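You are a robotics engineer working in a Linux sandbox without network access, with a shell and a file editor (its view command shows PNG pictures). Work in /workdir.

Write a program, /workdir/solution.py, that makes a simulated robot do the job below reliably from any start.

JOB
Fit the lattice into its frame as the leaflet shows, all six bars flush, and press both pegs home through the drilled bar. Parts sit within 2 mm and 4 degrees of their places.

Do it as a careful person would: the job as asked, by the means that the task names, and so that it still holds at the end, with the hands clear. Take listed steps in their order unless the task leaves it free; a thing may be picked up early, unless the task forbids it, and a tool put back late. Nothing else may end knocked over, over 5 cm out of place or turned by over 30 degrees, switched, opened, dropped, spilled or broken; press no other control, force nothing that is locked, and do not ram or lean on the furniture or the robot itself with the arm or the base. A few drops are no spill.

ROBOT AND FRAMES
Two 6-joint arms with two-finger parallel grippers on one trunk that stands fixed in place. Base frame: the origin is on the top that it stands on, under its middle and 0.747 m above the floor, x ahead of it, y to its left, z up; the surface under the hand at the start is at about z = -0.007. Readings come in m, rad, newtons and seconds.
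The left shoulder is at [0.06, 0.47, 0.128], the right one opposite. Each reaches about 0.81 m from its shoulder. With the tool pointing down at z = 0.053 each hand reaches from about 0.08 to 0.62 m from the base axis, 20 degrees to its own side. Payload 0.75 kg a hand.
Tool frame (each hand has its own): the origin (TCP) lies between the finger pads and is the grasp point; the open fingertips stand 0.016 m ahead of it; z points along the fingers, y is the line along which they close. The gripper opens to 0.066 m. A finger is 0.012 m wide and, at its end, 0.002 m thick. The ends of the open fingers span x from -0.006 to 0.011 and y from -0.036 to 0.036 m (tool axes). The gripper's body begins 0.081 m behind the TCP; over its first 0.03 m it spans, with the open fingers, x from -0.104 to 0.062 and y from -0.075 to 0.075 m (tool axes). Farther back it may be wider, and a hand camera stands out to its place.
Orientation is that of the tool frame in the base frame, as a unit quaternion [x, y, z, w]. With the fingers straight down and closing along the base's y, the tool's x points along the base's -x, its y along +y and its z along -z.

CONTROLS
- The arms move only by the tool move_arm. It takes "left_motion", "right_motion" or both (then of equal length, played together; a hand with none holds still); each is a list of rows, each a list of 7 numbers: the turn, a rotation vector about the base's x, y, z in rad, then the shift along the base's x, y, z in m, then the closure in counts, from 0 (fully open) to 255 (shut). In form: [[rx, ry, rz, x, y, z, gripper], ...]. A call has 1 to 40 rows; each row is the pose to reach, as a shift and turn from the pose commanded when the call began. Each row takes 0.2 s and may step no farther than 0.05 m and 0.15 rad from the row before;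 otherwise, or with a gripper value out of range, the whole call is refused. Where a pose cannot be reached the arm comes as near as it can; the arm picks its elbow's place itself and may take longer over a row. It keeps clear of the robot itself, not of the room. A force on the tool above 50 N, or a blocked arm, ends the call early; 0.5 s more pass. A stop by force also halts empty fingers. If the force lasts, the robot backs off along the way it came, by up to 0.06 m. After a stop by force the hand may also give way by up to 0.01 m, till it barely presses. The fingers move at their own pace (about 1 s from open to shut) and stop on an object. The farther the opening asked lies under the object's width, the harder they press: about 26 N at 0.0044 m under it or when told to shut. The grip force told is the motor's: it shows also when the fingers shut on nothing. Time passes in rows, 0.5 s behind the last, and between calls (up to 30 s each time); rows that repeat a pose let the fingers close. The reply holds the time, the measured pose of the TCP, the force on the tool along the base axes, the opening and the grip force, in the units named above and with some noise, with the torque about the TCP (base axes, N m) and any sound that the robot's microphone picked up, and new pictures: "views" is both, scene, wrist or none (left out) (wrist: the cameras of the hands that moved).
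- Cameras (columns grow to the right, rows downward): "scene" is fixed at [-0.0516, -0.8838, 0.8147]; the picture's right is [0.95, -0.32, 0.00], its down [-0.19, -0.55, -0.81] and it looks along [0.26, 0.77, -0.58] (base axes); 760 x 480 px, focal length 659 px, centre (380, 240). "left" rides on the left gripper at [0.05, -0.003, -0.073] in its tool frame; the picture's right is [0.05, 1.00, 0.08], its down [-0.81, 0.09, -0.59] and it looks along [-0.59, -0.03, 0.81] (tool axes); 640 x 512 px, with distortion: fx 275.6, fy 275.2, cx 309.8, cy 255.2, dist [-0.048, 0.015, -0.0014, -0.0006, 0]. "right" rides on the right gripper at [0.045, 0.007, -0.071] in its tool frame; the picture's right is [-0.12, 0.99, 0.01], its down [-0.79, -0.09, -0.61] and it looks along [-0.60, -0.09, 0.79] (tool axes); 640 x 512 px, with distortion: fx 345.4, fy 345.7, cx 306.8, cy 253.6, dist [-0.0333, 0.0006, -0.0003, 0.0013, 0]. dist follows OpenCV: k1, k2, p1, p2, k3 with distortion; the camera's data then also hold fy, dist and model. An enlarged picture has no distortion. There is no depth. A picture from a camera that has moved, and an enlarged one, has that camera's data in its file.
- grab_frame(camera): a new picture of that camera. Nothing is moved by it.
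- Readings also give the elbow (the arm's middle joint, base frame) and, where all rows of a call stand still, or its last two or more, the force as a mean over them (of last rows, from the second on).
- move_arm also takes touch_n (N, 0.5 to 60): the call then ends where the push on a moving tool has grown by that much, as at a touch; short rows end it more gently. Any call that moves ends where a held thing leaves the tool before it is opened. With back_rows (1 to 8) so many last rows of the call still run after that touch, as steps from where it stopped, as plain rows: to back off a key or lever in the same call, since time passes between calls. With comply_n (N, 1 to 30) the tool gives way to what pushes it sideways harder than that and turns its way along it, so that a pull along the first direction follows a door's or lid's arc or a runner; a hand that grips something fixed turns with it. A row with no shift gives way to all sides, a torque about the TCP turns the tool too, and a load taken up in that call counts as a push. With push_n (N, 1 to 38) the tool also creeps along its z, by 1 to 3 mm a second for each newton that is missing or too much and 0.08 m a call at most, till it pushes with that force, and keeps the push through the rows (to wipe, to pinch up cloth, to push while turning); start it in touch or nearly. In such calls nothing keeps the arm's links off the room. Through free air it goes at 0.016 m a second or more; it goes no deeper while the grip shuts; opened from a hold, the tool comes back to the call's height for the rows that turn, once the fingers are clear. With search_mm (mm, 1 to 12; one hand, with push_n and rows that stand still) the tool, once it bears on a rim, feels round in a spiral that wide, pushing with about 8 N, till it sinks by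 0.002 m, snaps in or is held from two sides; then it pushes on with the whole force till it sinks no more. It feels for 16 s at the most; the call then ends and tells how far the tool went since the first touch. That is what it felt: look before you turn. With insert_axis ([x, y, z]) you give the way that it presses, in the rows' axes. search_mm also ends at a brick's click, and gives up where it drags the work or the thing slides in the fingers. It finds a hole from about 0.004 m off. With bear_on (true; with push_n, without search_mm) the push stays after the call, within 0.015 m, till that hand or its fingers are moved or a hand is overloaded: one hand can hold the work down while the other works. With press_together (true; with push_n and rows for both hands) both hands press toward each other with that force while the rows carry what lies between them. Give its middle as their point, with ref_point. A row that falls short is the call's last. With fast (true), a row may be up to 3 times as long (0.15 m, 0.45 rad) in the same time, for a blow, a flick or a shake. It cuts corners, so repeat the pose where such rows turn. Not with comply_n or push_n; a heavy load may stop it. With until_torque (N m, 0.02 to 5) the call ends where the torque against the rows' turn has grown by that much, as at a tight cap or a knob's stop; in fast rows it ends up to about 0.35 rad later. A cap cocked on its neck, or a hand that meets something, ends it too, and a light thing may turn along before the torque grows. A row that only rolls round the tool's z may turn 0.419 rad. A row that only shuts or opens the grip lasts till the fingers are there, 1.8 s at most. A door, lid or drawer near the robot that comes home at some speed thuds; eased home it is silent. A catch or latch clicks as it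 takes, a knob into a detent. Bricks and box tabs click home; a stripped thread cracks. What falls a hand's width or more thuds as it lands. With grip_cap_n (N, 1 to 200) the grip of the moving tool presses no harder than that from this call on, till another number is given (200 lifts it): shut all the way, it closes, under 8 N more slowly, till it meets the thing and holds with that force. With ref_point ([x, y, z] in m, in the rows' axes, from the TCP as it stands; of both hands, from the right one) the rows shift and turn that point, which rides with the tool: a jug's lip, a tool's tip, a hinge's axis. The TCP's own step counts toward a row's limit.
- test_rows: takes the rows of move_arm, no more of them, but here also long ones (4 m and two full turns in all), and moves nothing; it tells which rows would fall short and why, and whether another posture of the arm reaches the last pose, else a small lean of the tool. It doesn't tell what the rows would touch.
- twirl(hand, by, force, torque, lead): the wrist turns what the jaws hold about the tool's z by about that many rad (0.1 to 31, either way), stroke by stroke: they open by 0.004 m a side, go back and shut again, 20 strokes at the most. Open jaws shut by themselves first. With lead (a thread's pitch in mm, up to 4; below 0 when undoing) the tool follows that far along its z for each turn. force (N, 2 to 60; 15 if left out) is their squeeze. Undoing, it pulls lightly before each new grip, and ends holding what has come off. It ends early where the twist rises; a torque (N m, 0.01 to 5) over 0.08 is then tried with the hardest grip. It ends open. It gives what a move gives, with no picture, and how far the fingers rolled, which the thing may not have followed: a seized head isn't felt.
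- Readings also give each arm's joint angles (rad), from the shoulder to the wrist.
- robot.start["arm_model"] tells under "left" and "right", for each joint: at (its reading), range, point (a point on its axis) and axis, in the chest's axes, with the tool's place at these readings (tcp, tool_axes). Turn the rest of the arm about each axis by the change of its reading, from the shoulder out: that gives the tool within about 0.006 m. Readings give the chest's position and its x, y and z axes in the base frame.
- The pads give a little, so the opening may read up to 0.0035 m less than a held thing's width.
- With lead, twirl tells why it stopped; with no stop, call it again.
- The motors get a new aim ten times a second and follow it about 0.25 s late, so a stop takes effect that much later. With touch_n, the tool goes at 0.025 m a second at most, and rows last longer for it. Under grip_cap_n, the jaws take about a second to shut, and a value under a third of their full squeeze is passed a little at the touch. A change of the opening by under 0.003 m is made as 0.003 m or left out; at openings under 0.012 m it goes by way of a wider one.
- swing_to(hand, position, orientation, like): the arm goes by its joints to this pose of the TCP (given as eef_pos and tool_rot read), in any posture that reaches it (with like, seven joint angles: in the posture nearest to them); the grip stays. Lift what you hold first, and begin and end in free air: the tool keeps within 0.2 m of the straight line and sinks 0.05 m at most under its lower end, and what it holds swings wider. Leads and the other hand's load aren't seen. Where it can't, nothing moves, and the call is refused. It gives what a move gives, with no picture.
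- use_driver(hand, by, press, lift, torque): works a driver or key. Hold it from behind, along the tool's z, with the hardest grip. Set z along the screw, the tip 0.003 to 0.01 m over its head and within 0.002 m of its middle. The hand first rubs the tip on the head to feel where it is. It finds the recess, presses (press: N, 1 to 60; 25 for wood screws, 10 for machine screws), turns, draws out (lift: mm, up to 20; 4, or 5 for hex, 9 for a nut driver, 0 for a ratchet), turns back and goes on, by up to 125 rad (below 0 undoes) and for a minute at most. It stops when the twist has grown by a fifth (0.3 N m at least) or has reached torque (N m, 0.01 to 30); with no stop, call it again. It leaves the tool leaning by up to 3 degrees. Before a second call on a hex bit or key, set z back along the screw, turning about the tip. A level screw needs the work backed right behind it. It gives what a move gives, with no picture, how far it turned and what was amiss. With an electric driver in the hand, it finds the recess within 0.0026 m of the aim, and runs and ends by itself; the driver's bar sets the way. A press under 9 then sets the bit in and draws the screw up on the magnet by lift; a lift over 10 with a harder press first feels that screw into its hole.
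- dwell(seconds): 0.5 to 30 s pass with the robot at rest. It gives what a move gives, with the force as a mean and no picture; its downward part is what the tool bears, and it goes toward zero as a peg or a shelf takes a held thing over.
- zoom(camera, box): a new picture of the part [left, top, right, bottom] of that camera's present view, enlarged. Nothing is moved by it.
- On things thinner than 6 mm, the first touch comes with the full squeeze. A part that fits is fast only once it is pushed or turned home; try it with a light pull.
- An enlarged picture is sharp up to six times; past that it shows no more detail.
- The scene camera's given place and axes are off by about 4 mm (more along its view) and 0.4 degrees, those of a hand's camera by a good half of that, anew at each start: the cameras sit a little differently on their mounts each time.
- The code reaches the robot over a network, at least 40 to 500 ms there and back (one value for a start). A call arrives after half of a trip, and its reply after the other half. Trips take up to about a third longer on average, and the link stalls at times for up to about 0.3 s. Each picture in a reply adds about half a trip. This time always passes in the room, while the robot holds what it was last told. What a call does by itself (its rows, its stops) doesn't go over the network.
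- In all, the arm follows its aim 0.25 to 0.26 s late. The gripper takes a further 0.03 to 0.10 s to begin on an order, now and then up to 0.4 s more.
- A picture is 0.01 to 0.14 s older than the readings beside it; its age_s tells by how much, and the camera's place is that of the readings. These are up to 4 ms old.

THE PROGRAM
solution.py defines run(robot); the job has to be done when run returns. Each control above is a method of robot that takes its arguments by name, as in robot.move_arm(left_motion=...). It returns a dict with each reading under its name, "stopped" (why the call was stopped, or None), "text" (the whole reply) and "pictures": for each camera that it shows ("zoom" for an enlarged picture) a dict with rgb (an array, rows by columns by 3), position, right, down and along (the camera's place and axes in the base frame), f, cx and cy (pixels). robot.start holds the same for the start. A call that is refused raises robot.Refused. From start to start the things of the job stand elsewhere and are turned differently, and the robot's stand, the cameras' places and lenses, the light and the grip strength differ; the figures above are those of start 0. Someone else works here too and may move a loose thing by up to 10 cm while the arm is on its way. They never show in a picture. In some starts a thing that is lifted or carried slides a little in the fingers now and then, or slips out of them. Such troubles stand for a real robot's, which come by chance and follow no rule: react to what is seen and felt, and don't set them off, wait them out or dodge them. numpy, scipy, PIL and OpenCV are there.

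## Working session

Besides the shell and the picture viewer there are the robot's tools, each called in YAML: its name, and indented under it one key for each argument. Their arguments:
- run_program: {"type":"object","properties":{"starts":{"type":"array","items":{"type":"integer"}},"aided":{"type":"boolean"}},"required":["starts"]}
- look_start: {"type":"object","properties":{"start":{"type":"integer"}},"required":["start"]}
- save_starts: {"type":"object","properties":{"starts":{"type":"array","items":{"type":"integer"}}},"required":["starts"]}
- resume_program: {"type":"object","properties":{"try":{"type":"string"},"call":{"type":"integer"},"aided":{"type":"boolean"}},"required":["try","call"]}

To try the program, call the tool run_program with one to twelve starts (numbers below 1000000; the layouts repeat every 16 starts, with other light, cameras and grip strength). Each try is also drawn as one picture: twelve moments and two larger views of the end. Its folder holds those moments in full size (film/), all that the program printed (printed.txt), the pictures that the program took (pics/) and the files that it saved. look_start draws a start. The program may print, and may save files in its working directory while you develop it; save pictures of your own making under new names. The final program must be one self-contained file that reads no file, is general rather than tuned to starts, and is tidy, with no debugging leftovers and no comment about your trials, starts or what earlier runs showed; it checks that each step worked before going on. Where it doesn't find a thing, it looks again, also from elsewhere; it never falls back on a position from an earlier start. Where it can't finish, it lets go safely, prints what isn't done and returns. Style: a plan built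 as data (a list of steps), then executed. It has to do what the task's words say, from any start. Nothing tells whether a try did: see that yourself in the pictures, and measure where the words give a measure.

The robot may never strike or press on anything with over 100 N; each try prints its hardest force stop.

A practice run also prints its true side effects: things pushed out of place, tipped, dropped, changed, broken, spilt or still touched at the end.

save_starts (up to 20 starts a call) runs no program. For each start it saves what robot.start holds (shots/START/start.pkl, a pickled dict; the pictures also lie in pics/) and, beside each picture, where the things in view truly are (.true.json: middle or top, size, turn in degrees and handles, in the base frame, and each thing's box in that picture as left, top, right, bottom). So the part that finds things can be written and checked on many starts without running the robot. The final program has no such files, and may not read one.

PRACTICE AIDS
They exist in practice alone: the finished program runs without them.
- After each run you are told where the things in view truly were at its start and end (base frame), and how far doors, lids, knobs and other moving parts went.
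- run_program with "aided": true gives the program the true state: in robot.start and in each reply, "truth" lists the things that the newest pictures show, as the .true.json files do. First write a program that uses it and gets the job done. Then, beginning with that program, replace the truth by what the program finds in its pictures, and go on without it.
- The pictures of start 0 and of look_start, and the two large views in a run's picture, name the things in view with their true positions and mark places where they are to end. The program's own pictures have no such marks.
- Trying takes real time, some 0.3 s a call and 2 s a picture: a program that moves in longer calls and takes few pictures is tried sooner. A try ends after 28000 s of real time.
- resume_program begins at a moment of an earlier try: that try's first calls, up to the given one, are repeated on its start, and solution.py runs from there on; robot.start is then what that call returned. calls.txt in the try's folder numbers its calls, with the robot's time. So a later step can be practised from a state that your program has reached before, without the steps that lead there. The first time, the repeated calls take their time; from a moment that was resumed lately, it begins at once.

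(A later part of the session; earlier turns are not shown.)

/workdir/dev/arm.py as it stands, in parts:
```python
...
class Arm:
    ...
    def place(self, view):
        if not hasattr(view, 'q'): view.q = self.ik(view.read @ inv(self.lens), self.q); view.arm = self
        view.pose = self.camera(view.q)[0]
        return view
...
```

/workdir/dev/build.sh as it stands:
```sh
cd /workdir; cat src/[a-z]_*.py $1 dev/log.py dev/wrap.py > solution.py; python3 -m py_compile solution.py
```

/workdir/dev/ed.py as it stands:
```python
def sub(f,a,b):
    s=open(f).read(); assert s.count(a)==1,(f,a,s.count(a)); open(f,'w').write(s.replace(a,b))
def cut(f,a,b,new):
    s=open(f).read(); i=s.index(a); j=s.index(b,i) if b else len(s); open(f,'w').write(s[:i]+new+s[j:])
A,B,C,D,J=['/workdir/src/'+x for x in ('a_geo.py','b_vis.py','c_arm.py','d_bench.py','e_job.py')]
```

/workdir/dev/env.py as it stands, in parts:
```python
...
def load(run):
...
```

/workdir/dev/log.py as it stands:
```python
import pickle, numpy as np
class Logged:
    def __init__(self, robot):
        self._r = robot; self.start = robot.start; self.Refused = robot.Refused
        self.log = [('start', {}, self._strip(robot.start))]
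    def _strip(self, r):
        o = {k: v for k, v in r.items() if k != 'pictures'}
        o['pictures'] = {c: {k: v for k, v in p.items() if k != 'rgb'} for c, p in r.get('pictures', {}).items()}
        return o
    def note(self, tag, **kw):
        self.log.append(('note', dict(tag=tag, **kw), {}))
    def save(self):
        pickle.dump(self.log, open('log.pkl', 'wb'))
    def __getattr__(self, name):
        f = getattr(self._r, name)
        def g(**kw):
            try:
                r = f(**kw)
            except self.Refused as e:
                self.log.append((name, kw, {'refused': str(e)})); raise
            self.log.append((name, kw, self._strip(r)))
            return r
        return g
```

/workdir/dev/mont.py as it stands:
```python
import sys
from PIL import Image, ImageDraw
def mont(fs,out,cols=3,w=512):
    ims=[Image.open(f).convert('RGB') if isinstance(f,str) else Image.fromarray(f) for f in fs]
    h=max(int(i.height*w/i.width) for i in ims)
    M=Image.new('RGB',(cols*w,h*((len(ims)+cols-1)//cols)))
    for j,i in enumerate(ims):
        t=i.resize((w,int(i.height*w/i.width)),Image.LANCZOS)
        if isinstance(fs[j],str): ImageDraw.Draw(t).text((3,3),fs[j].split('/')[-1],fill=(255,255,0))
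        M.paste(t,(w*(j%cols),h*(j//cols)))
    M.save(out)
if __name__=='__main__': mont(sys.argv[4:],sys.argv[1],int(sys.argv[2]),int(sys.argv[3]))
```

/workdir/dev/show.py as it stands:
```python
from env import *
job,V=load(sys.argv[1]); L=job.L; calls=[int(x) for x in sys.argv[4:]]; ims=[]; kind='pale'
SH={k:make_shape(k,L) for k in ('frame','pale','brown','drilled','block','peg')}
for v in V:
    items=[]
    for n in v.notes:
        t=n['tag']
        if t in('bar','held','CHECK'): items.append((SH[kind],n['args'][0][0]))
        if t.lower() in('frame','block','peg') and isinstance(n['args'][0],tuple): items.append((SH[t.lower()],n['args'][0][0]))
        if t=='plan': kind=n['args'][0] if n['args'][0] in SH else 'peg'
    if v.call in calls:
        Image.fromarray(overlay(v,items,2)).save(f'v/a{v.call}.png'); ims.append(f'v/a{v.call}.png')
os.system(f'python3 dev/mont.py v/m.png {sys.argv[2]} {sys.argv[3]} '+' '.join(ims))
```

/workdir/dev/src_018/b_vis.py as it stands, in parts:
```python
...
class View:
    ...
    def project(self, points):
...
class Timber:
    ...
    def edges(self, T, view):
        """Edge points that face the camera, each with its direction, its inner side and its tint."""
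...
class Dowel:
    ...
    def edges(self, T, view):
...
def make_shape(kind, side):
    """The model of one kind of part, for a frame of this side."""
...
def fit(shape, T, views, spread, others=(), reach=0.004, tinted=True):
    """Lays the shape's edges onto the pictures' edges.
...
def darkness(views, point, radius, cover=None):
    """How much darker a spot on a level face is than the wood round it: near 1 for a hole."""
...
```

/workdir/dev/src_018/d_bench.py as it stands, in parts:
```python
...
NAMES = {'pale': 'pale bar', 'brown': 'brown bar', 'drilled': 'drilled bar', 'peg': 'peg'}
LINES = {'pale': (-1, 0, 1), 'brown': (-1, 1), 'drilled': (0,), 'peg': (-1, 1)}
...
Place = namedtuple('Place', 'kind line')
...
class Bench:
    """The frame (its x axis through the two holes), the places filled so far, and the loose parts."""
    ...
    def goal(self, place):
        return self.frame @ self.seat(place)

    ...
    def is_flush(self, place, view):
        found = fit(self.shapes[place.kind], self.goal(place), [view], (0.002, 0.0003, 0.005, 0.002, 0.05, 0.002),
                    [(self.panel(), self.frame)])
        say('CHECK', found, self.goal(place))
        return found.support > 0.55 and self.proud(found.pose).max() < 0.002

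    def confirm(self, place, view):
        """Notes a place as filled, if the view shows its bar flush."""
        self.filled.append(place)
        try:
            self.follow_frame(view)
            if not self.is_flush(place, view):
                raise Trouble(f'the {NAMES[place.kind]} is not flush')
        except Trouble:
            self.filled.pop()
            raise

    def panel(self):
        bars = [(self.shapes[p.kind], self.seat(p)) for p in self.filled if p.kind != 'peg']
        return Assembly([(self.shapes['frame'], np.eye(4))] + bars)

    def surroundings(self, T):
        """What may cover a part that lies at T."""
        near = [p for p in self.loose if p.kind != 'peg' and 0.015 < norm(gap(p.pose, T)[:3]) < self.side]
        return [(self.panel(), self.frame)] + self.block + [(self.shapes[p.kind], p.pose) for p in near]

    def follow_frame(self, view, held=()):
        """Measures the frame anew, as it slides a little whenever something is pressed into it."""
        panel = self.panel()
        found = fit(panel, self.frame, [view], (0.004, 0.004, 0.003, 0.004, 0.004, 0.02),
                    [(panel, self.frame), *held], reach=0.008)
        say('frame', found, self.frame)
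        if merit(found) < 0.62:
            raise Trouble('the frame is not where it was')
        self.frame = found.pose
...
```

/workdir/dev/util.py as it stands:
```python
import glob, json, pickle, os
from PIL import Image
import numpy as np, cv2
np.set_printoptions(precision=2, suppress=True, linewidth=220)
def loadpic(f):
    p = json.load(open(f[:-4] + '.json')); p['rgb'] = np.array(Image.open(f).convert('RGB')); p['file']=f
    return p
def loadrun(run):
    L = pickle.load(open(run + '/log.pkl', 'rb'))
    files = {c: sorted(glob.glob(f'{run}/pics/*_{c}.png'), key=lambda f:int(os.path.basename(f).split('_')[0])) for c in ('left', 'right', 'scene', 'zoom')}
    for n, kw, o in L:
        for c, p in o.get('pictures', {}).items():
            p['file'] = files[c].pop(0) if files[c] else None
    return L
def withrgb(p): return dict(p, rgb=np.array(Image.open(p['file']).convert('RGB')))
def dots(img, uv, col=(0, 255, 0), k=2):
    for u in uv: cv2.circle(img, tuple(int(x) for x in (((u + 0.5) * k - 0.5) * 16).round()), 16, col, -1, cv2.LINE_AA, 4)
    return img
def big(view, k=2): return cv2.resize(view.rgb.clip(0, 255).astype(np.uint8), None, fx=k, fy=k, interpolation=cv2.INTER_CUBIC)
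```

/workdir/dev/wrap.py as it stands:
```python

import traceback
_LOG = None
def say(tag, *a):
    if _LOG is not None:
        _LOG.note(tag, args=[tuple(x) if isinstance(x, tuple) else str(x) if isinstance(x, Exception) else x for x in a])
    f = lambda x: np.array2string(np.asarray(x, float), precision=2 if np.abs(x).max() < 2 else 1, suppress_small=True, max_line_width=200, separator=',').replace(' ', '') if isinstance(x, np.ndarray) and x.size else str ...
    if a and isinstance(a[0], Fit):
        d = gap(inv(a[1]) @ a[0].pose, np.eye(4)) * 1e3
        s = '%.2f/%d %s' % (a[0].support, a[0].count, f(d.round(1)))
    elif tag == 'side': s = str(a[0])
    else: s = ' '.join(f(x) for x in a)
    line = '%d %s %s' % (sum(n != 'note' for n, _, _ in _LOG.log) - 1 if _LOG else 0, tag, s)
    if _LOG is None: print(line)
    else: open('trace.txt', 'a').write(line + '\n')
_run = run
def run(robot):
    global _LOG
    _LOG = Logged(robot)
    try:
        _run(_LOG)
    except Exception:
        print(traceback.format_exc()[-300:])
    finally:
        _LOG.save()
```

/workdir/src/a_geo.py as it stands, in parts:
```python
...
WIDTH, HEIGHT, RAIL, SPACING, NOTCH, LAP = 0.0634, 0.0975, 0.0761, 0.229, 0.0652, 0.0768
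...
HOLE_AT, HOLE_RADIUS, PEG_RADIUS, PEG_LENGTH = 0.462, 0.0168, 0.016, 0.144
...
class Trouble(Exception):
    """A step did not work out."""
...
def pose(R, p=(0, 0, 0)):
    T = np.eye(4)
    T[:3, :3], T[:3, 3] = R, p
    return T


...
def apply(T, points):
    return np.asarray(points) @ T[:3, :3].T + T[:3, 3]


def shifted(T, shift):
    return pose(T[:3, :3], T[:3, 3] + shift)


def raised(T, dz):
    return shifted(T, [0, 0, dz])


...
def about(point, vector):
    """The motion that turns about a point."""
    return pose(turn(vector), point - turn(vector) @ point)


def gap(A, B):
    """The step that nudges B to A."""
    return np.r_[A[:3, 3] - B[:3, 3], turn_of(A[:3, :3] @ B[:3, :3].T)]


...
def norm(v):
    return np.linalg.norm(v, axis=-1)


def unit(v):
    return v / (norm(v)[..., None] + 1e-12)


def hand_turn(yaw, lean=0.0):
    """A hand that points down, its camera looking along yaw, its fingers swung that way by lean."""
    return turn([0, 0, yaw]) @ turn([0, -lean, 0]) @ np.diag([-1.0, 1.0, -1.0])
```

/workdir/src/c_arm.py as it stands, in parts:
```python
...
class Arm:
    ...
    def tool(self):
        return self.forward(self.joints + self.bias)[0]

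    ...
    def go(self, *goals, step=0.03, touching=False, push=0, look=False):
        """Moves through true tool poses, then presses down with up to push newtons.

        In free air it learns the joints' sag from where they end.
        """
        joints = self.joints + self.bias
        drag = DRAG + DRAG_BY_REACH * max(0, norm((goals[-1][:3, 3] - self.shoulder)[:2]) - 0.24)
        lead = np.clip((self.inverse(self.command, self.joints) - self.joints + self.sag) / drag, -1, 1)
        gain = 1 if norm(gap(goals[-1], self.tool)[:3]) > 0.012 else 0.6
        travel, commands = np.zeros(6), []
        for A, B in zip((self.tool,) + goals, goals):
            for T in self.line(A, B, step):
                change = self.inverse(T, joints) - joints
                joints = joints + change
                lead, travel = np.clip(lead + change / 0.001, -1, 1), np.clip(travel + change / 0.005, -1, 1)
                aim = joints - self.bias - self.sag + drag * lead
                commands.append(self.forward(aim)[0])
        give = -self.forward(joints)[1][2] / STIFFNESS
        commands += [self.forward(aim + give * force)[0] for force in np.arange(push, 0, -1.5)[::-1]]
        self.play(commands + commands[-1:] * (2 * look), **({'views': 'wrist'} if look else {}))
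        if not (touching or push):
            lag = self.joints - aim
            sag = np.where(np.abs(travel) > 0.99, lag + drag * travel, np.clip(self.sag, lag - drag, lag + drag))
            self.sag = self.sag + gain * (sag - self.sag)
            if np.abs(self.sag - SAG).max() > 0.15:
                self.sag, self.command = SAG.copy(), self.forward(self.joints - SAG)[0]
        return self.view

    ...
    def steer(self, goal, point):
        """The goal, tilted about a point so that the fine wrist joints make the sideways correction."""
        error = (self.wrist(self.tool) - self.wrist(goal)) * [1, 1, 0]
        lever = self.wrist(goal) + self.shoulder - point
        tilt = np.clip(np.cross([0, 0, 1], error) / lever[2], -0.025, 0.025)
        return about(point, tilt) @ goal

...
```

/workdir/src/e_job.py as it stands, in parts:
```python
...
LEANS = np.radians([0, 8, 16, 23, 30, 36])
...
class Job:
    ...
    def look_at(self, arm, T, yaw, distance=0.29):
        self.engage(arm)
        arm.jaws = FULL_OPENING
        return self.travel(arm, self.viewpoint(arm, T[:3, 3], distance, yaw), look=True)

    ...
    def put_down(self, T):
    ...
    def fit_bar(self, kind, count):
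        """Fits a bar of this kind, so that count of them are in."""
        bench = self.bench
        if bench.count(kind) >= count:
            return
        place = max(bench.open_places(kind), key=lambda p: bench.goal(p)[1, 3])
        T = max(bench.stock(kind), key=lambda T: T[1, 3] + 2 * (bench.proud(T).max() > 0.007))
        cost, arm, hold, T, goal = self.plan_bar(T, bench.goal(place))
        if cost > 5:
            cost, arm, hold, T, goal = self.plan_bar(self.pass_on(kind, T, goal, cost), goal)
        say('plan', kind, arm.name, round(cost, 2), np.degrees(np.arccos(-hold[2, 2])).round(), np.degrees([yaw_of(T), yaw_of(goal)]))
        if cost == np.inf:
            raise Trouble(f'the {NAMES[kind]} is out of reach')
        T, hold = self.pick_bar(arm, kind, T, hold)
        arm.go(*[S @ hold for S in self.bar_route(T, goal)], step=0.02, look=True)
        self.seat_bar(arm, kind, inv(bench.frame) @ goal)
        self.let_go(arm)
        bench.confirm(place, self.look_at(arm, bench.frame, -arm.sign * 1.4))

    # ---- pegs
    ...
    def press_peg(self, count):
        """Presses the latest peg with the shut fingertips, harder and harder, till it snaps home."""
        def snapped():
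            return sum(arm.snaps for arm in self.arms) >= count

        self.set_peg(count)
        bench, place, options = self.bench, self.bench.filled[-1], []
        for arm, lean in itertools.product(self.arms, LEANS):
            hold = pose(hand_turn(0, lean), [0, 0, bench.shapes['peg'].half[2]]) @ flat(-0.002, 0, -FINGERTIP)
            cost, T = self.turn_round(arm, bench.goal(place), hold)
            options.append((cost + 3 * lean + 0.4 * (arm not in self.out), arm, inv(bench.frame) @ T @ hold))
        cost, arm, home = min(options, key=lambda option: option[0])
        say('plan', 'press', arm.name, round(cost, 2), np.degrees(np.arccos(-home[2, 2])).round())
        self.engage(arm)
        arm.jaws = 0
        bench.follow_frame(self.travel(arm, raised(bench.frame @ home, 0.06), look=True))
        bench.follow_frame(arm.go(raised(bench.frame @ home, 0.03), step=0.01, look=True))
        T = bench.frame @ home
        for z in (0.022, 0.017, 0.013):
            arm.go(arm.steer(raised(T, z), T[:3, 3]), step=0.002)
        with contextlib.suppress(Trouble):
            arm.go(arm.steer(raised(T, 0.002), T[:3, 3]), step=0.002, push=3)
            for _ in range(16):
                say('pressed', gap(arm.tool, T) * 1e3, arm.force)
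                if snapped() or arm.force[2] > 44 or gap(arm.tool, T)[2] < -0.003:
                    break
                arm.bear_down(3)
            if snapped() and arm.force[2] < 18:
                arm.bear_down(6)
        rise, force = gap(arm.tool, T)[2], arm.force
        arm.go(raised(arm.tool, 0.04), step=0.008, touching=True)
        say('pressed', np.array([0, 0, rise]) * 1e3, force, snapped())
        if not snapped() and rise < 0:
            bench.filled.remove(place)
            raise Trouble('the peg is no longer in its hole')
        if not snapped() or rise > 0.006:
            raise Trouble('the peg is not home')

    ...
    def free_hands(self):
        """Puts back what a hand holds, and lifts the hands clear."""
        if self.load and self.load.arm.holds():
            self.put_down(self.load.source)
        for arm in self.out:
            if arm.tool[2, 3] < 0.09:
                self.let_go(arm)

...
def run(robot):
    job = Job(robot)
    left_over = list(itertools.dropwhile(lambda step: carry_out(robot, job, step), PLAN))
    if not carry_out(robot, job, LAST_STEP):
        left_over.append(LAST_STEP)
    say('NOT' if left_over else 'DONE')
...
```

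View /workdir/v/m.png

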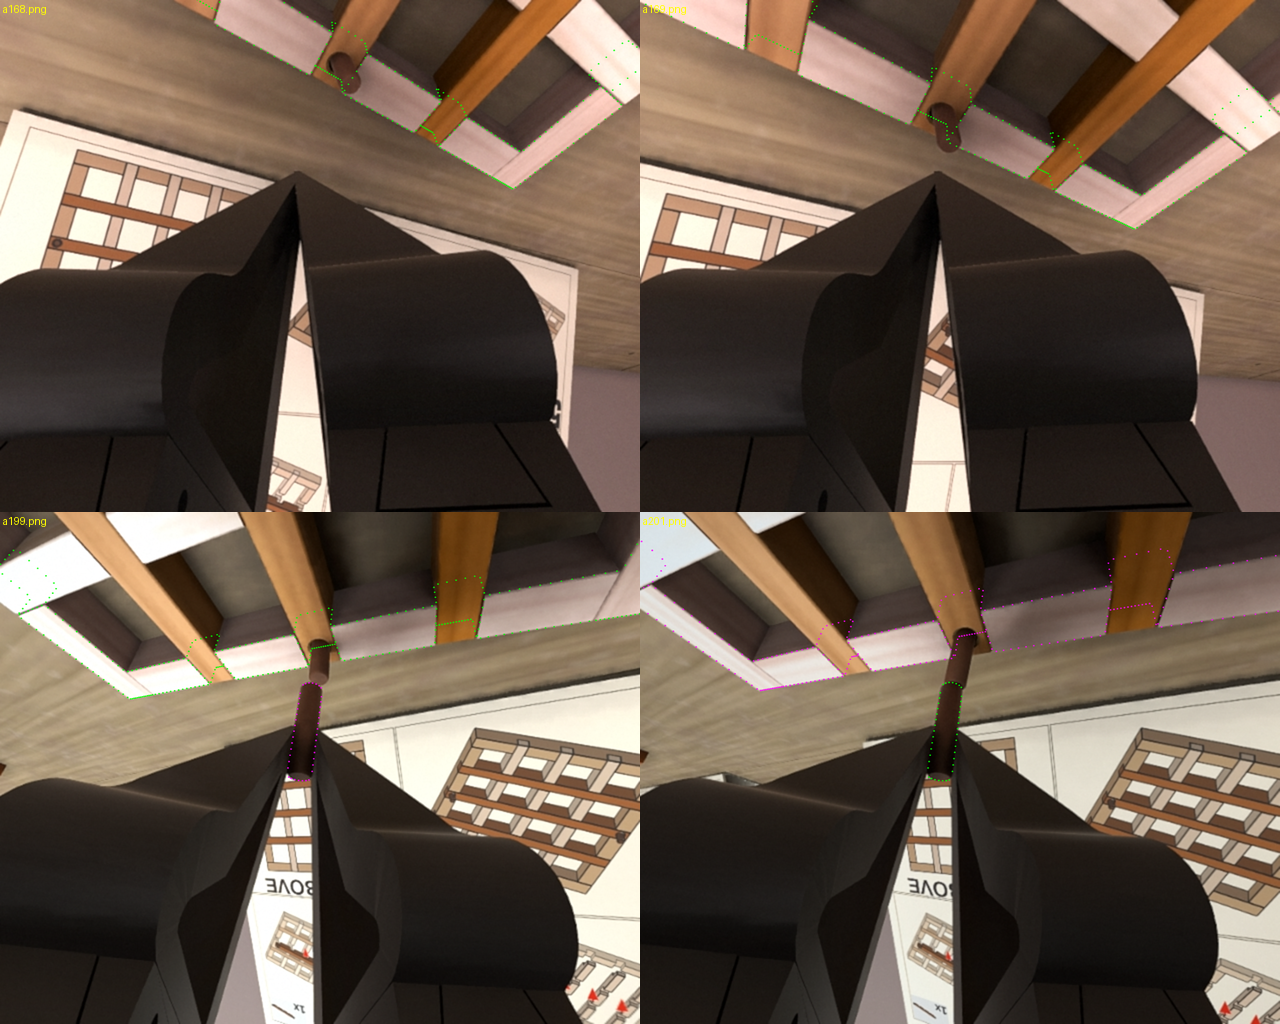

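```bash
cd /workdir && cat > dev/t19.py <<'E'
from env import *
from multiprocessing import Pool
def one(run):
    job,V=load(run); L=job.L; kind=None; out=[]
    b=Bench.__new__(Bench); b.side=L; b.height=HEIGHT*L; b.shapes={k:make_shape(k,L) for k in ('frame','pale','brown','drilled','block','peg')}
    b.filled=[Place(k,l) for k in('pale','brown','drilled') for l in LINES[k]]
    for v in V:
        fr=[n['args'][0][0] for n in v.notes if n['tag']=='frame']
        if kind=='press' and fr and v.tool[2,3]<0.13:
            b.frame=fr[0]; home=min((b.goal(Place('peg',s)) for s in(-1,1)),key=lambda T:norm(T[:2,3]-v.tool[:2,3]))
            o=[]
            for tint in (False,True):
                f=max((fit(b.shapes['peg'],raised(home,z),[v],(0.001,0.001,0.002,0.04,0.04,0.001),[(b.panel(),b.frame)],0.002,tint) for z in (0,0.003,0.006,0.009,0.012,0.015)),key=lambda f:f.support*f.count**0.3)
                o.append('%.2f/%d z%.0f'%(f.support,f.count,gap(f.pose,home)[2]*1e3))
            out.append('%d: '%v.call+' '.join(o))
        for n in v.notes:
            if n['tag']=='plan': kind=n['args'][0]
    return run[5:]+' '+' | '.join(out)
with Pool(4) as p: print('\n'.join(p.map(one,sorted(glob.glob('runs/01[79]_start*')))))
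E
nproc; python3 dev/t19.py
```

```text
2
017_start0 152: 0.92/23 z9 0.57/12 z6 | 153: 0.87/20 z9 0.62/13 z6 | 180: 0.57/12 z6 0.58/11 z3 | 181: 0.80/12 z0 0.72/13 z3 | 216: 0.67/12 z3 0.63/12 z3 | 217: 0.70/16 z8 0.65/11 z3 | 252: 0.61/14 z9 0.53/10 z3 | 253: 0.59/10 z3 0.58/11 z3 | 287: 0.70/16 z9 0.61/14 z9 | 288: 0.63/12 z5 0.63/12 z5 | 322: 0.62/13 z6 0.53/10 z3 | 323: 0.74/14 z3 0.60/9 z1
017_start1 163: 0.83/19 z9 0.57/13 z9 | 164: 0.76/16 z6 0.50/13 z15 | 192: 0.86/18 z6 0.57/12 z6 | 193: 0.68/13 z3 0.68/13 z3
017_start12 144: 0.91/21 z9 0.60/15 z12 | 145: 0.96/24 z11 0.52/12 z9 | 173: 0.84/16 z3 0.62/13 z6 | 174: 0.90/19 z5 0.74/14 z4
017_start14 210: 0.89/17 z4 0.79/15 z4 | 211: 0.90/19 z6 0.84/16 z4 | 237: 0.84/16 z4 0.84/16 z4 | 238: 0.86/18 z6 0.53/10 z4
017_start3 163: 0.85/23 z12 0.63/17 z12 | 164: 0.96/24 z11 0.63/17 z14 | 195: 0.65/17 z12 0.64/18 z15 | 196: 0.70/19 z15 0.56/15 z15 | 221: 0.61/14 z9 0.47/8 z3 | 222: 0.76/13 z3 0.57/13 z8
017_start5 156: 0.33/5 z-0 0.27/4 z-0 | 157: 0.26/5 z3 0.20/3 z-0 | 187: 0.74/14 z3 0.43/9 z6 | 188: 0.60/15 z11 0.36/9 z15
017_start6 186: 0.83/19 z7 0.72/18 z9 | 187: 0.90/19 z5 0.81/17 z5 | 215: 0.83/19 z7 0.74/17 z7 | 216: 0.88/22 z9 0.83/19 z7
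017_start7 148: 0.88/22 z12 0.87/20 z10 | 149: 0.79/19 z15 0.78/18 z15 | 178: 0.79/15 z3 0.68/13 z3 | 179: 0.86/18 z6 0.81/17 z6
019_start0 155: 0.89/24 z12 0.74/17 z9 | 156: 0.91/21 z9 0.61/14 z9 | 188: 0.86/18 z6 0.74/14 z3 | 189: 0.86/18 z6 0.86/18 z6
019_start10 147: 0.89/17 z4 0.56/14 z11 | 148: 0.95/20 z7 0.81/17 z7 | 181: 0.79/15 z3 0.53/9 z1 | 182: 0.79/15 z4 0.74/14 z4
019_start14 194: 0.76/19 z11 0.68/13 z4 | 195: 0.81/17 z7 0.79/15 z5 | 226: 0.78/18 z9 0.74/14 z4 | 227: 0.87/20 z9 0.79/15 z5
019_start2 149: 0.82/14 z1 0.56/14 z11 | 150: 0.65/15 z9 0.67/10 z1 | 181: 0.93/14 z0 0.67/14 z5 | 182: 0.76/16 z6 0.71/12 z1
019_start4 174: 0.70/16 z8 0.70/16 z8 | 175: 0.74/14 z4 0.57/12 z6 | 204: 0.78/18 z8 0.78/18 z8 | 205: 0.90/19 z6 0.89/17 z5
019_start5 168: 0.47/7 z0 0.32/6 z3 | 169: 0.21/6 z15 0.17/4 z9
019_start8 151: 1.00/17 z2 0.53/10 z5 | 152: 0.93/14 z0 0.73/11 z0 | 181: 0.80/12 z-0 0.71/15 z5 | 182: 0.76/13 z1 0.76/13 z1
019_start9 169: 0.74/14 z4 0.74/14 z4 | 170: 0.78/18 z8 0.62/13 z6 | 201: 0.78/18 z9 0.76/19 z11 | 202: 0.91/21 z8 0.79/15 z5
```

```bash
cd /workdir && cat >> dev/env.py <<'E'
def fakebench(L):
    b=Bench.__new__(Bench); b.side=L; b.height=HEIGHT*L; b.shapes={k:make_shape(k,L) for k in ('frame','pale','brown','drilled','block','peg')}
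    b.filled=[Place(k,l) for k in('pale','brown','drilled') for l in LINES[k]]; b.loose,b.block,b.vacated=[],[],[]
    return b
def crop(v,p,r=40,k=4,pts=(),mask=False):
    c=v.project(p).round().astype(int); rgb=v.rgb.copy()
    if mask: rgb[...,2]+=90*v.robot_mask
    im=cv2.getRectSubPix(rgb.clip(0,255).astype(np.uint8),(2*r+1,2*r+1),(float(c[0]),float(c[1]))); im=cv2.resize(im,None,fx=k,fy=k,interpolation=cv2.INTER_CUBIC)
    for P,col in zip(pts,[(0,255,0),(255,0,255),(0,200,255)]):
        for u in (v.project(P)-c+r+0.5)*k: cv2.circle(im,tuple(int(x) for x in u.clip(-99,9999)),0,col,1)
    return im
def sheet(ims,cols,f='v/m.png'):
    ims=list(ims)+[np.zeros_like(ims[0])]*(-len(ims)%cols)
    Image.fromarray(np.vstack([np.hstack(ims[i:i+cols]) for i in range(0,len(ims),cols)])).save(f)
E
cat > dev/t20.py <<'E'
from env import *
ims=[]
for run,calls in (('019_start5',(168,169)),('017_start5',(157,188)),('017_start0',(153,181)),('017_start3',(196,222)),('019_start2',(150,)),('019_start4',(175,)),('019_start9',(170,)),('019_start14',(195,))):
    job,V=load('runs/'+run); b=fakebench(job.L)
    for v in V:
        if v.call in calls:
            b.frame=[n['args'][0][0] for n in v.notes if n['tag']=='frame'][0]; home=min((b.goal(Place('peg',s)) for s in(-1,1)),key=lambda T:norm(T[:2,3]-v.tool[:2,3]))
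            ims.append(crop(v,home[:3,3]+[0,0,0.012],pts=[b.shapes['drilled'].edges(b.frame,v)[0]],mask=True))
sheet(ims,4)
E
python3 dev/t20.py
```

```text
(no output)
```

View /workdir/v/m.png

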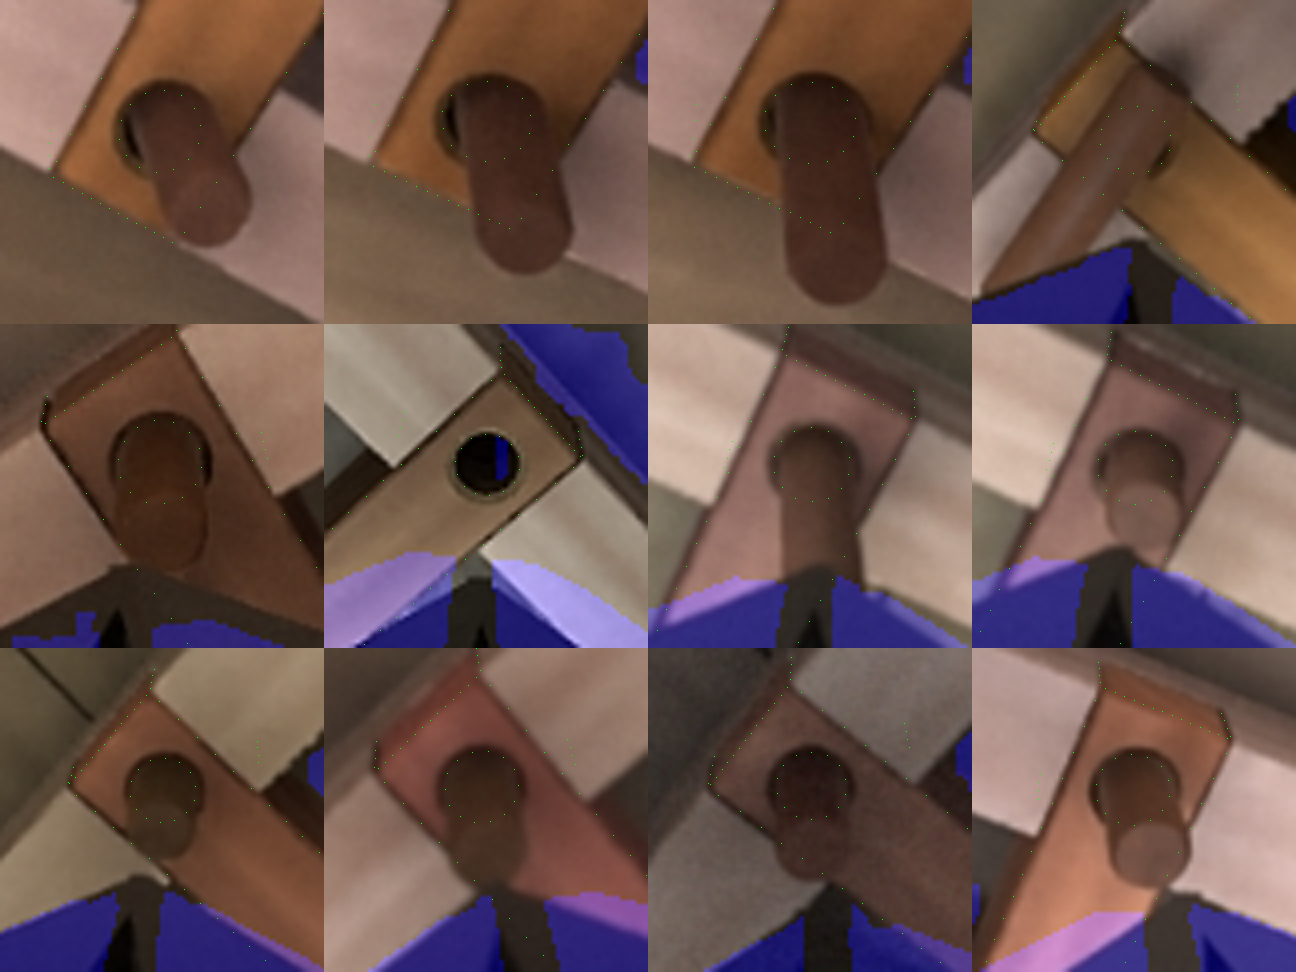

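```bash
cd /workdir && awk '$1>=101 && $1<=133' runs/019_start4/trace.txt | grep -v holes | cut -c1-110 | head -40; grep -h 'left the tool' runs/*/trace.txt | cut -c1-60; python3 dev/show.py runs/019_start4 1 900 106;  grep -h CHECK runs/01[679]*/trace.txt | awk '{print $3}' | sort -n | head -20 | tr '\n' ' '
```

```text
102 held 0.98/113 [0.6,0.,0.3,0.,0.5,0.8]
102 ends [-0.75,0.31]
106 frame 0.85/1396 [5.7,0.8,0.6,-1.2,-1.3,-10.7]
106 CHECK 1.00/146 [0.4,0.1,0.7,-0.,15.3,0.7]
106 TROUBLE the brown bar is not flush
119 refound 0.82/2483 [0.6,0.5,0.9,-2.1,-1.7,0.8]
119 candidate brown 1.24 [0.24,0.23,0.] 0.18 [-2.9,-3.3]
119 candidate brown 0.95 [0.52,-0.5,-0.] -1.46 [-5.,-5.1]
119 candidate brown 0.95 [0.4,-0.55,0.01] -1.4 [5.4,5.7]
119 candidate brown 0.94 [0.22,-0.57,0.01] 1.31 [11.2,11.3]
119 candidate brown 0.92 [0.49,-0.48,0.01] -1.46 [1.9,2.4]
119 candidate brown 1.04 [0.24,0.23,-0.] 0.18 [-4.6,-5.8]
119 candidate brown 1.01 [0.16,0.,0.] -1.44 [-0.2,0.26]
119 candidate brown 0.9 [0.4,-0.55,0.01] -1.4 [2.2,1.]
119 candidate brown 0.83 [0.52,-0.51,0.01] -1.43 [8.7,1.]
119 candidate brown 1.03 [0.16,0.01,0.] -1.44 [-1.84,-1.01]
119 candidate brown 0.93 [0.24,0.23,-0.] 0.18 [-4.6,-5.8]
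119 candidate brown 0.92 [0.52,-0.5,0.01] -1.47 [-0.4,3.2]
119 candidate brown 0.78 [0.49,-0.49,0.02] -1.46 [19.,18.3]
119 candidate block 1.26 [0.12,0.31,-0.] [1.,1.]
119 candidate block 1.02 [0.5,-0.43,0.] [0.,0.32]
119 candidate block 1.0 [0.52,-0.6,0.] [0.,0.]
119 TROUBLE no loose brown bar is seen
132 refound 0.88/1461 [-0.1,0.4,-1.1,1.,1.5,0.8]
132 candidate brown 1.26 [0.24,0.23,0.] 0.18 [-2.3,-2.4]
132 candidate brown 1.07 [0.22,-0.57,0.01] 1.31 [5.7,5.6]
132 candidate brown 0.98 [0.52,-0.49,-0.] -1.46 [-5.9,-5.9]
132 candidate brown 0.85 [0.33,-0.58,0.] -1.4 [0.16,0.18]
132 candidate brown 0.84 [0.5,-0.49,-0.] -1.42 [-4.1,-4.]
132 candidate brown 1.23 [0.16,0.,0.] -1.44 [-0.02,-0.55]
132 candidate brown 1.09 [0.24,0.23,-0.] 0.18 [-3.9,-5.5]
132 candidate brown 0.92 [0.51,-0.48,0.] -1.46 [0.77,0.74]
132 candidate brown 0.89 [0.22,-0.59,0.03] 1.31 [19.7,28.6]
132 candidate block 1.16 [0.12,0.31,-0.] [1.,1.]
132 candidate block 0.97 [0.5,-0.5,0.01] [0.18,0.04]
132 candidate block 0.85 [0.5,-0.42,0.01] [0.41,0.15]
132 plan drilled left 0.7 0.0 [10.3,-82.5]
28 TROUBLE the left arm stopped: stopped in row 4 (left hand
0.67/127 0.71/45 0.72/63 0.76/61 0.79/124 0.79/134 0.79/52 0.80/93 0.82/54 0.82/66 0.83/110 0.83/137 0.83/154 0.84/124 0.84/87 0.84/88 0.85/139 0.85/73 0.85/91 0.86/63 
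```

View /workdir/v/m.png

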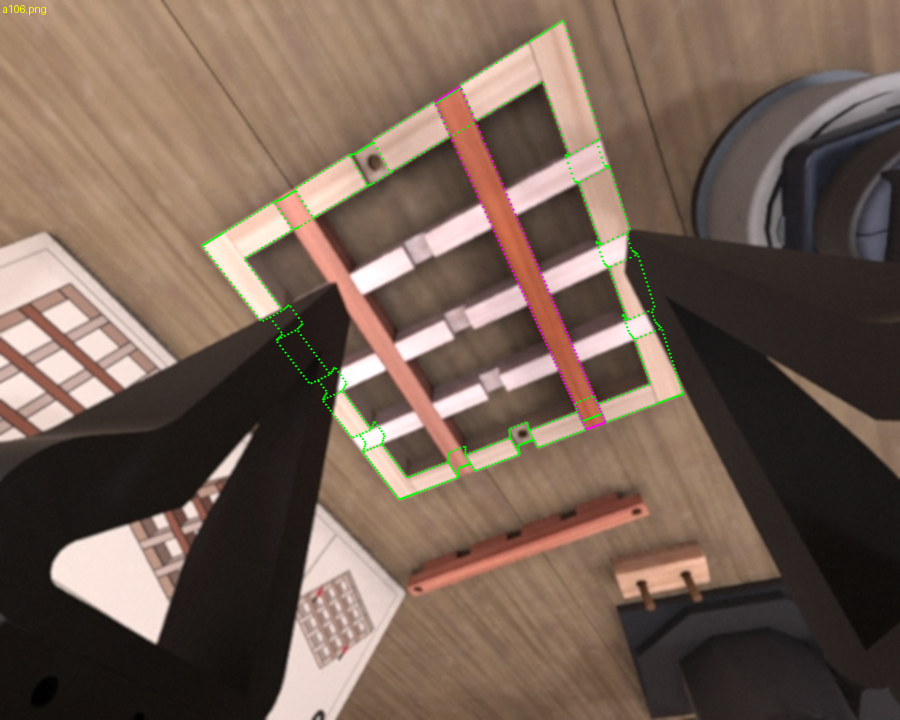

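```bash
cd /workdir && PYTHONPATH=dev python3 - <<'E'
from ed import *
cut(D,"    def confirm(self","    def panel(",'''    def confirm(self, place, view):
        """Notes a place as filled, if the view shows its bar flush. Tells whether it does."""
        self.filled.append(place)
        with contextlib.suppress(Trouble):
            self.follow_frame(view)
            if self.is_flush(place, view):
                return True
        self.filled.pop()
        return False

    def peg_top(self, place, view):
        """The top of the peg that stands in a hole. It may stand high, and lean."""
        shape, home = self.shapes['peg'], self.goal(place)
        top, toward = shape.half * [0, 0, 1], unit((view.pose[:3, 3] - home[:3, 3]) * [1, 1, 0])
        guesses = [raised(about(apply(home, -top), lean * toward) @ home, rise)
                   for rise in (0, 0.004, 0.008, 0.012) for lean in (0, -0.07, 0.07, -0.14, 0.14)]
        found = max((fit(shape, T, [view], (0.0005, 0.0005, 0.002, 0.03, 0.03, 0.001), [(self.panel(), self.frame)],
                         reach=0.002, tinted=False) for T in guesses), key=lambda f: f.support * f.count ** 0.3)
        say('peg', found, home)
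        return apply(found.pose if found.support > 0.65 else raised(home, 0.01), top)

    def gapes(self, place, view):
        """Whether a peg's hole shows black and empty."""
        mouth = apply(self.frame, [place.line * HOLE_AT * self.side, 0, self.height / 2])
        say('dark', round(darkness([view], mouth, HOLE_RADIUS * self.side), 2))
        return darkness([view], mouth, HOLE_RADIUS * self.side) > 0.75

''')
sub(J,"""        bench.confirm(place, self.look_at(arm, bench.frame, -arm.sign * 1.4))
""","""        if not any(bench.confirm(place, self.look_at(arm, bench.frame, -arm.sign * yaw)) for yaw in (1.4, 0.5, 2.2)):
            raise Trouble(f'the {NAMES[kind]} is not flush')
""")
E
cat > dev/t20.py <<'E'
from env import *
import env; env.say=lambda *a: None
ims=[]
for run in sys.argv[1:]:
    job,V=load('runs/'+run); b=fakebench(job.L); kind=None; o=[]
    for v in V:
        fr=[n['args'][0][0] for n in v.notes if n['tag']=='frame']
        if kind=='press' and fr and v.tool[2,3]<0.13 and len(o)<4:
            b.frame=fr[0]; pl=min((Place('peg',s) for s in(-1,1)),key=lambda p:norm(b.goal(p)[:2,3]-v.tool[:2,3])); home=b.goal(pl)
            got=[]; env.say=lambda *a: got.append(a); top=b.peg_top(pl,v); b.gapes(pl,v); f=got[0][1]
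            o.append('%.2f/%d %s d%.2f'%(f.support,f.count,((top-apply(home,b.shapes['peg'].half*[0,0,1]))*1e3).round(1),got[1][1]))
            P=b.shapes['peg'].edges(f.pose,v)[0]
            ims.append(crop(v,home[:3,3]+[0,0,0.012],r=35,k=2,pts=[P[P[:,2]>b.frame[2,3]+b.height/2]]))
        for n in v.notes:
            if n['tag']=='plan': kind=n['args'][0]
    print(run,' | '.join(o))
sheet(ims,8)
E
python3 dev/t20.py 019_start5 017_start5 017_start0 017_start3 019_start2 019_start0 019_start9 017_start7
```

```text
019_start5 1.00/21 [-1.7  3.6  5.9] d0.40 | 0.90/19 [-0.9  3.   6.4] d0.38
017_start5 0.96/22 [-0.7  2.7  8.5] d0.42 | 0.96/22 [-0.4  2.6  9. ] d0.42 | 0.78/21 [-4.5 -1.7 12.1] d0.07 | 0.67/18 [-4.7 -1.7 12.5] d0.00
017_start0 0.87/20 [ 0.  -0.   8.2] d0.28 | 0.91/21 [-0.1 -0.1  7.8] d0.29 | 0.58/11 [ 0.  0. 10.] d0.88 | 0.80/12 [ 0.1 -0.1  0.5] d0.91
017_start3 0.81/22 [ 0.1 -0.  12.4] d0.24 | 0.93/25 [-0.1  0.  12.4] d0.24 | 0.54/14 [ 0.  0. 10.] d0.46 | 0.62/15 [ 0.  0. 10.] d0.44
019_start2 0.70/16 [-0.5  0.2  8. ] d0.41 | 0.72/13 [-0.4 -0.1  2.9] d0.43 | 0.76/13 [-0.2 -0.4  0.7] d0.37 | 0.74/17 [0.  0.2 7.6] d0.47
019_start0 0.87/20 [0.1 0.1 8.4] d0.29 | 0.87/20 [-0.3  0.1  7.9] d0.30 | 0.78/18 [-0.1  0.1  7.3] d0.39 | 0.95/20 [-0.3  0.3  6.6] d0.40
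019_start9 0.76/16 [-0.   0.4  5.1] d0.42 | 0.76/16 [-0.3 -0.2  6.8] d0.42 | 0.74/17 [0.  0.3 7.4] d0.34 | 0.87/20 [0.1 0.4 7.3] d0.33
017_start7 0.68/17 [-1.4  0.7 11.3] d0.50 | 0.62/15 [ 0.  0. 10.] d0.54 | 0.79/15 [-0.   0.1  3.9] d0.63 | 0.84/16 [0.1 0.1 4.4] d0.60
```

View /workdir/v/m.png

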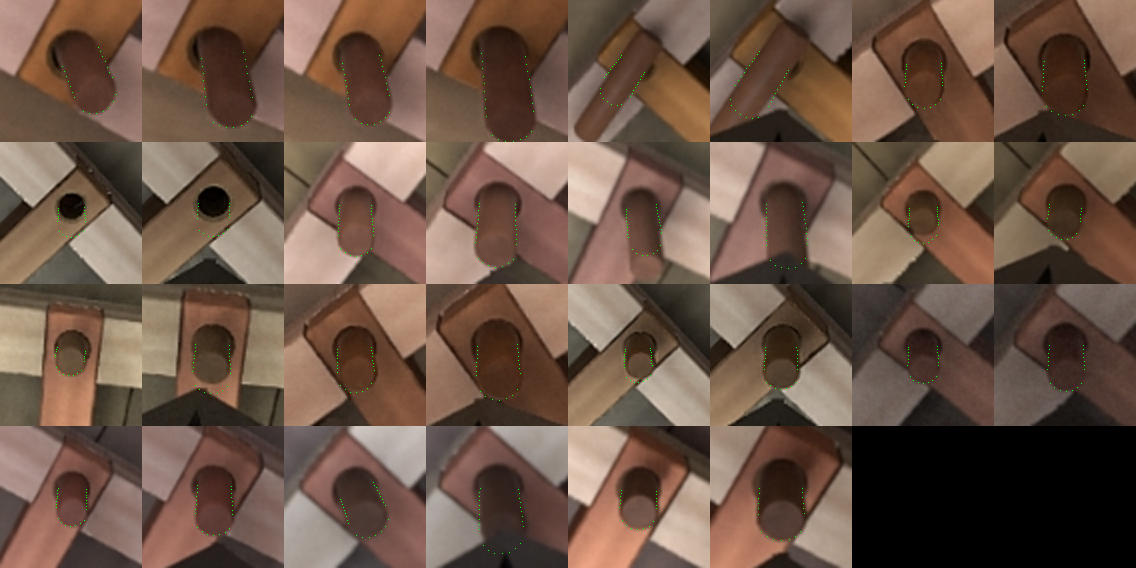

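```bash
cd /workdir && PYTHONPATH=dev python3 - <<'E'
from ed import *
sub(D,"for rise in (0, 0.004, 0.008, 0.012) for","for rise in np.linspace(0, 0.016, 5) for")
sub(D,"> 0.75\n\n    def panel","> 0.77\n\n    def panel")
cut(J,"        bench.follow_frame(arm.go(raised(bench.frame @ home, 0.03)","            for _ in range(16):",'''        if bench.gapes(place, arm.view):
            bench.filled.remove(place)
            raise Trouble('the peg is no longer in its hole')
        off = bench.peg_top(place, arm.view) - apply(bench.goal(place), top)
        bench.follow_frame(arm.go(raised(bench.frame @ home, 0.03), step=0.01, look=True))
        T = bench.frame @ home
        for z in (0.013, 0.009, 0.006, 0.005, 0.004):
            arm.go(arm.steer(raised(shifted(T, off), z), T[:3, 3]), step=0.002)
            say('above', gap(arm.tool, shifted(T, off)) * 1e3)
            if z <= 0.006 and norm(gap(arm.tool, shifted(T, off))[:2]) < 0.001:
                break
        with contextlib.suppress(Trouble):
            arm.go(arm.steer(shifted(T, [*off[:2] * 0.7, 0.002]), T[:3, 3]), step=0.002, push=3)
''')
sub(J,"""        for arm, lean in itertools.product(self.arms, LEANS):
            hold = pose(hand_turn(0, lean), [0, 0, bench.shapes['peg'].half[2]]) @""","""        top = bench.shapes['peg'].half * [0, 0, 1]
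        for arm, lean in itertools.product(self.arms, LEANS):
            hold = pose(hand_turn(0, lean), top) @""")
sub(J,"""        if not snapped() and rise < 0:
            bench.filled.remove(place)
            raise Trouble('the peg is no longer in its hole')
""","")
sub(C,"if not (touching or push):","if not (touching or push or self.force[2] > 14):")
sub(J,"""            self.put_down(self.load.source)
""","""            with contextlib.suppress(Trouble):
                self.put_down(self.load.source)
""")
E
sh dev/build.sh; python3 - <<'E'
import pickle,numpy as np
S=pickle.load(open('/workdir/dev/fr.pkl','rb'))
F=np.array([x['F'][2] for s in S.values() for x in s if x['z']>0.07]); print(np.percentile(F,[0,1,50,95,99,99.7,100]))
E
```

```text
[-7.9  -7.1  -2.45  4.2   5.1   5.5   5.6 ]
```

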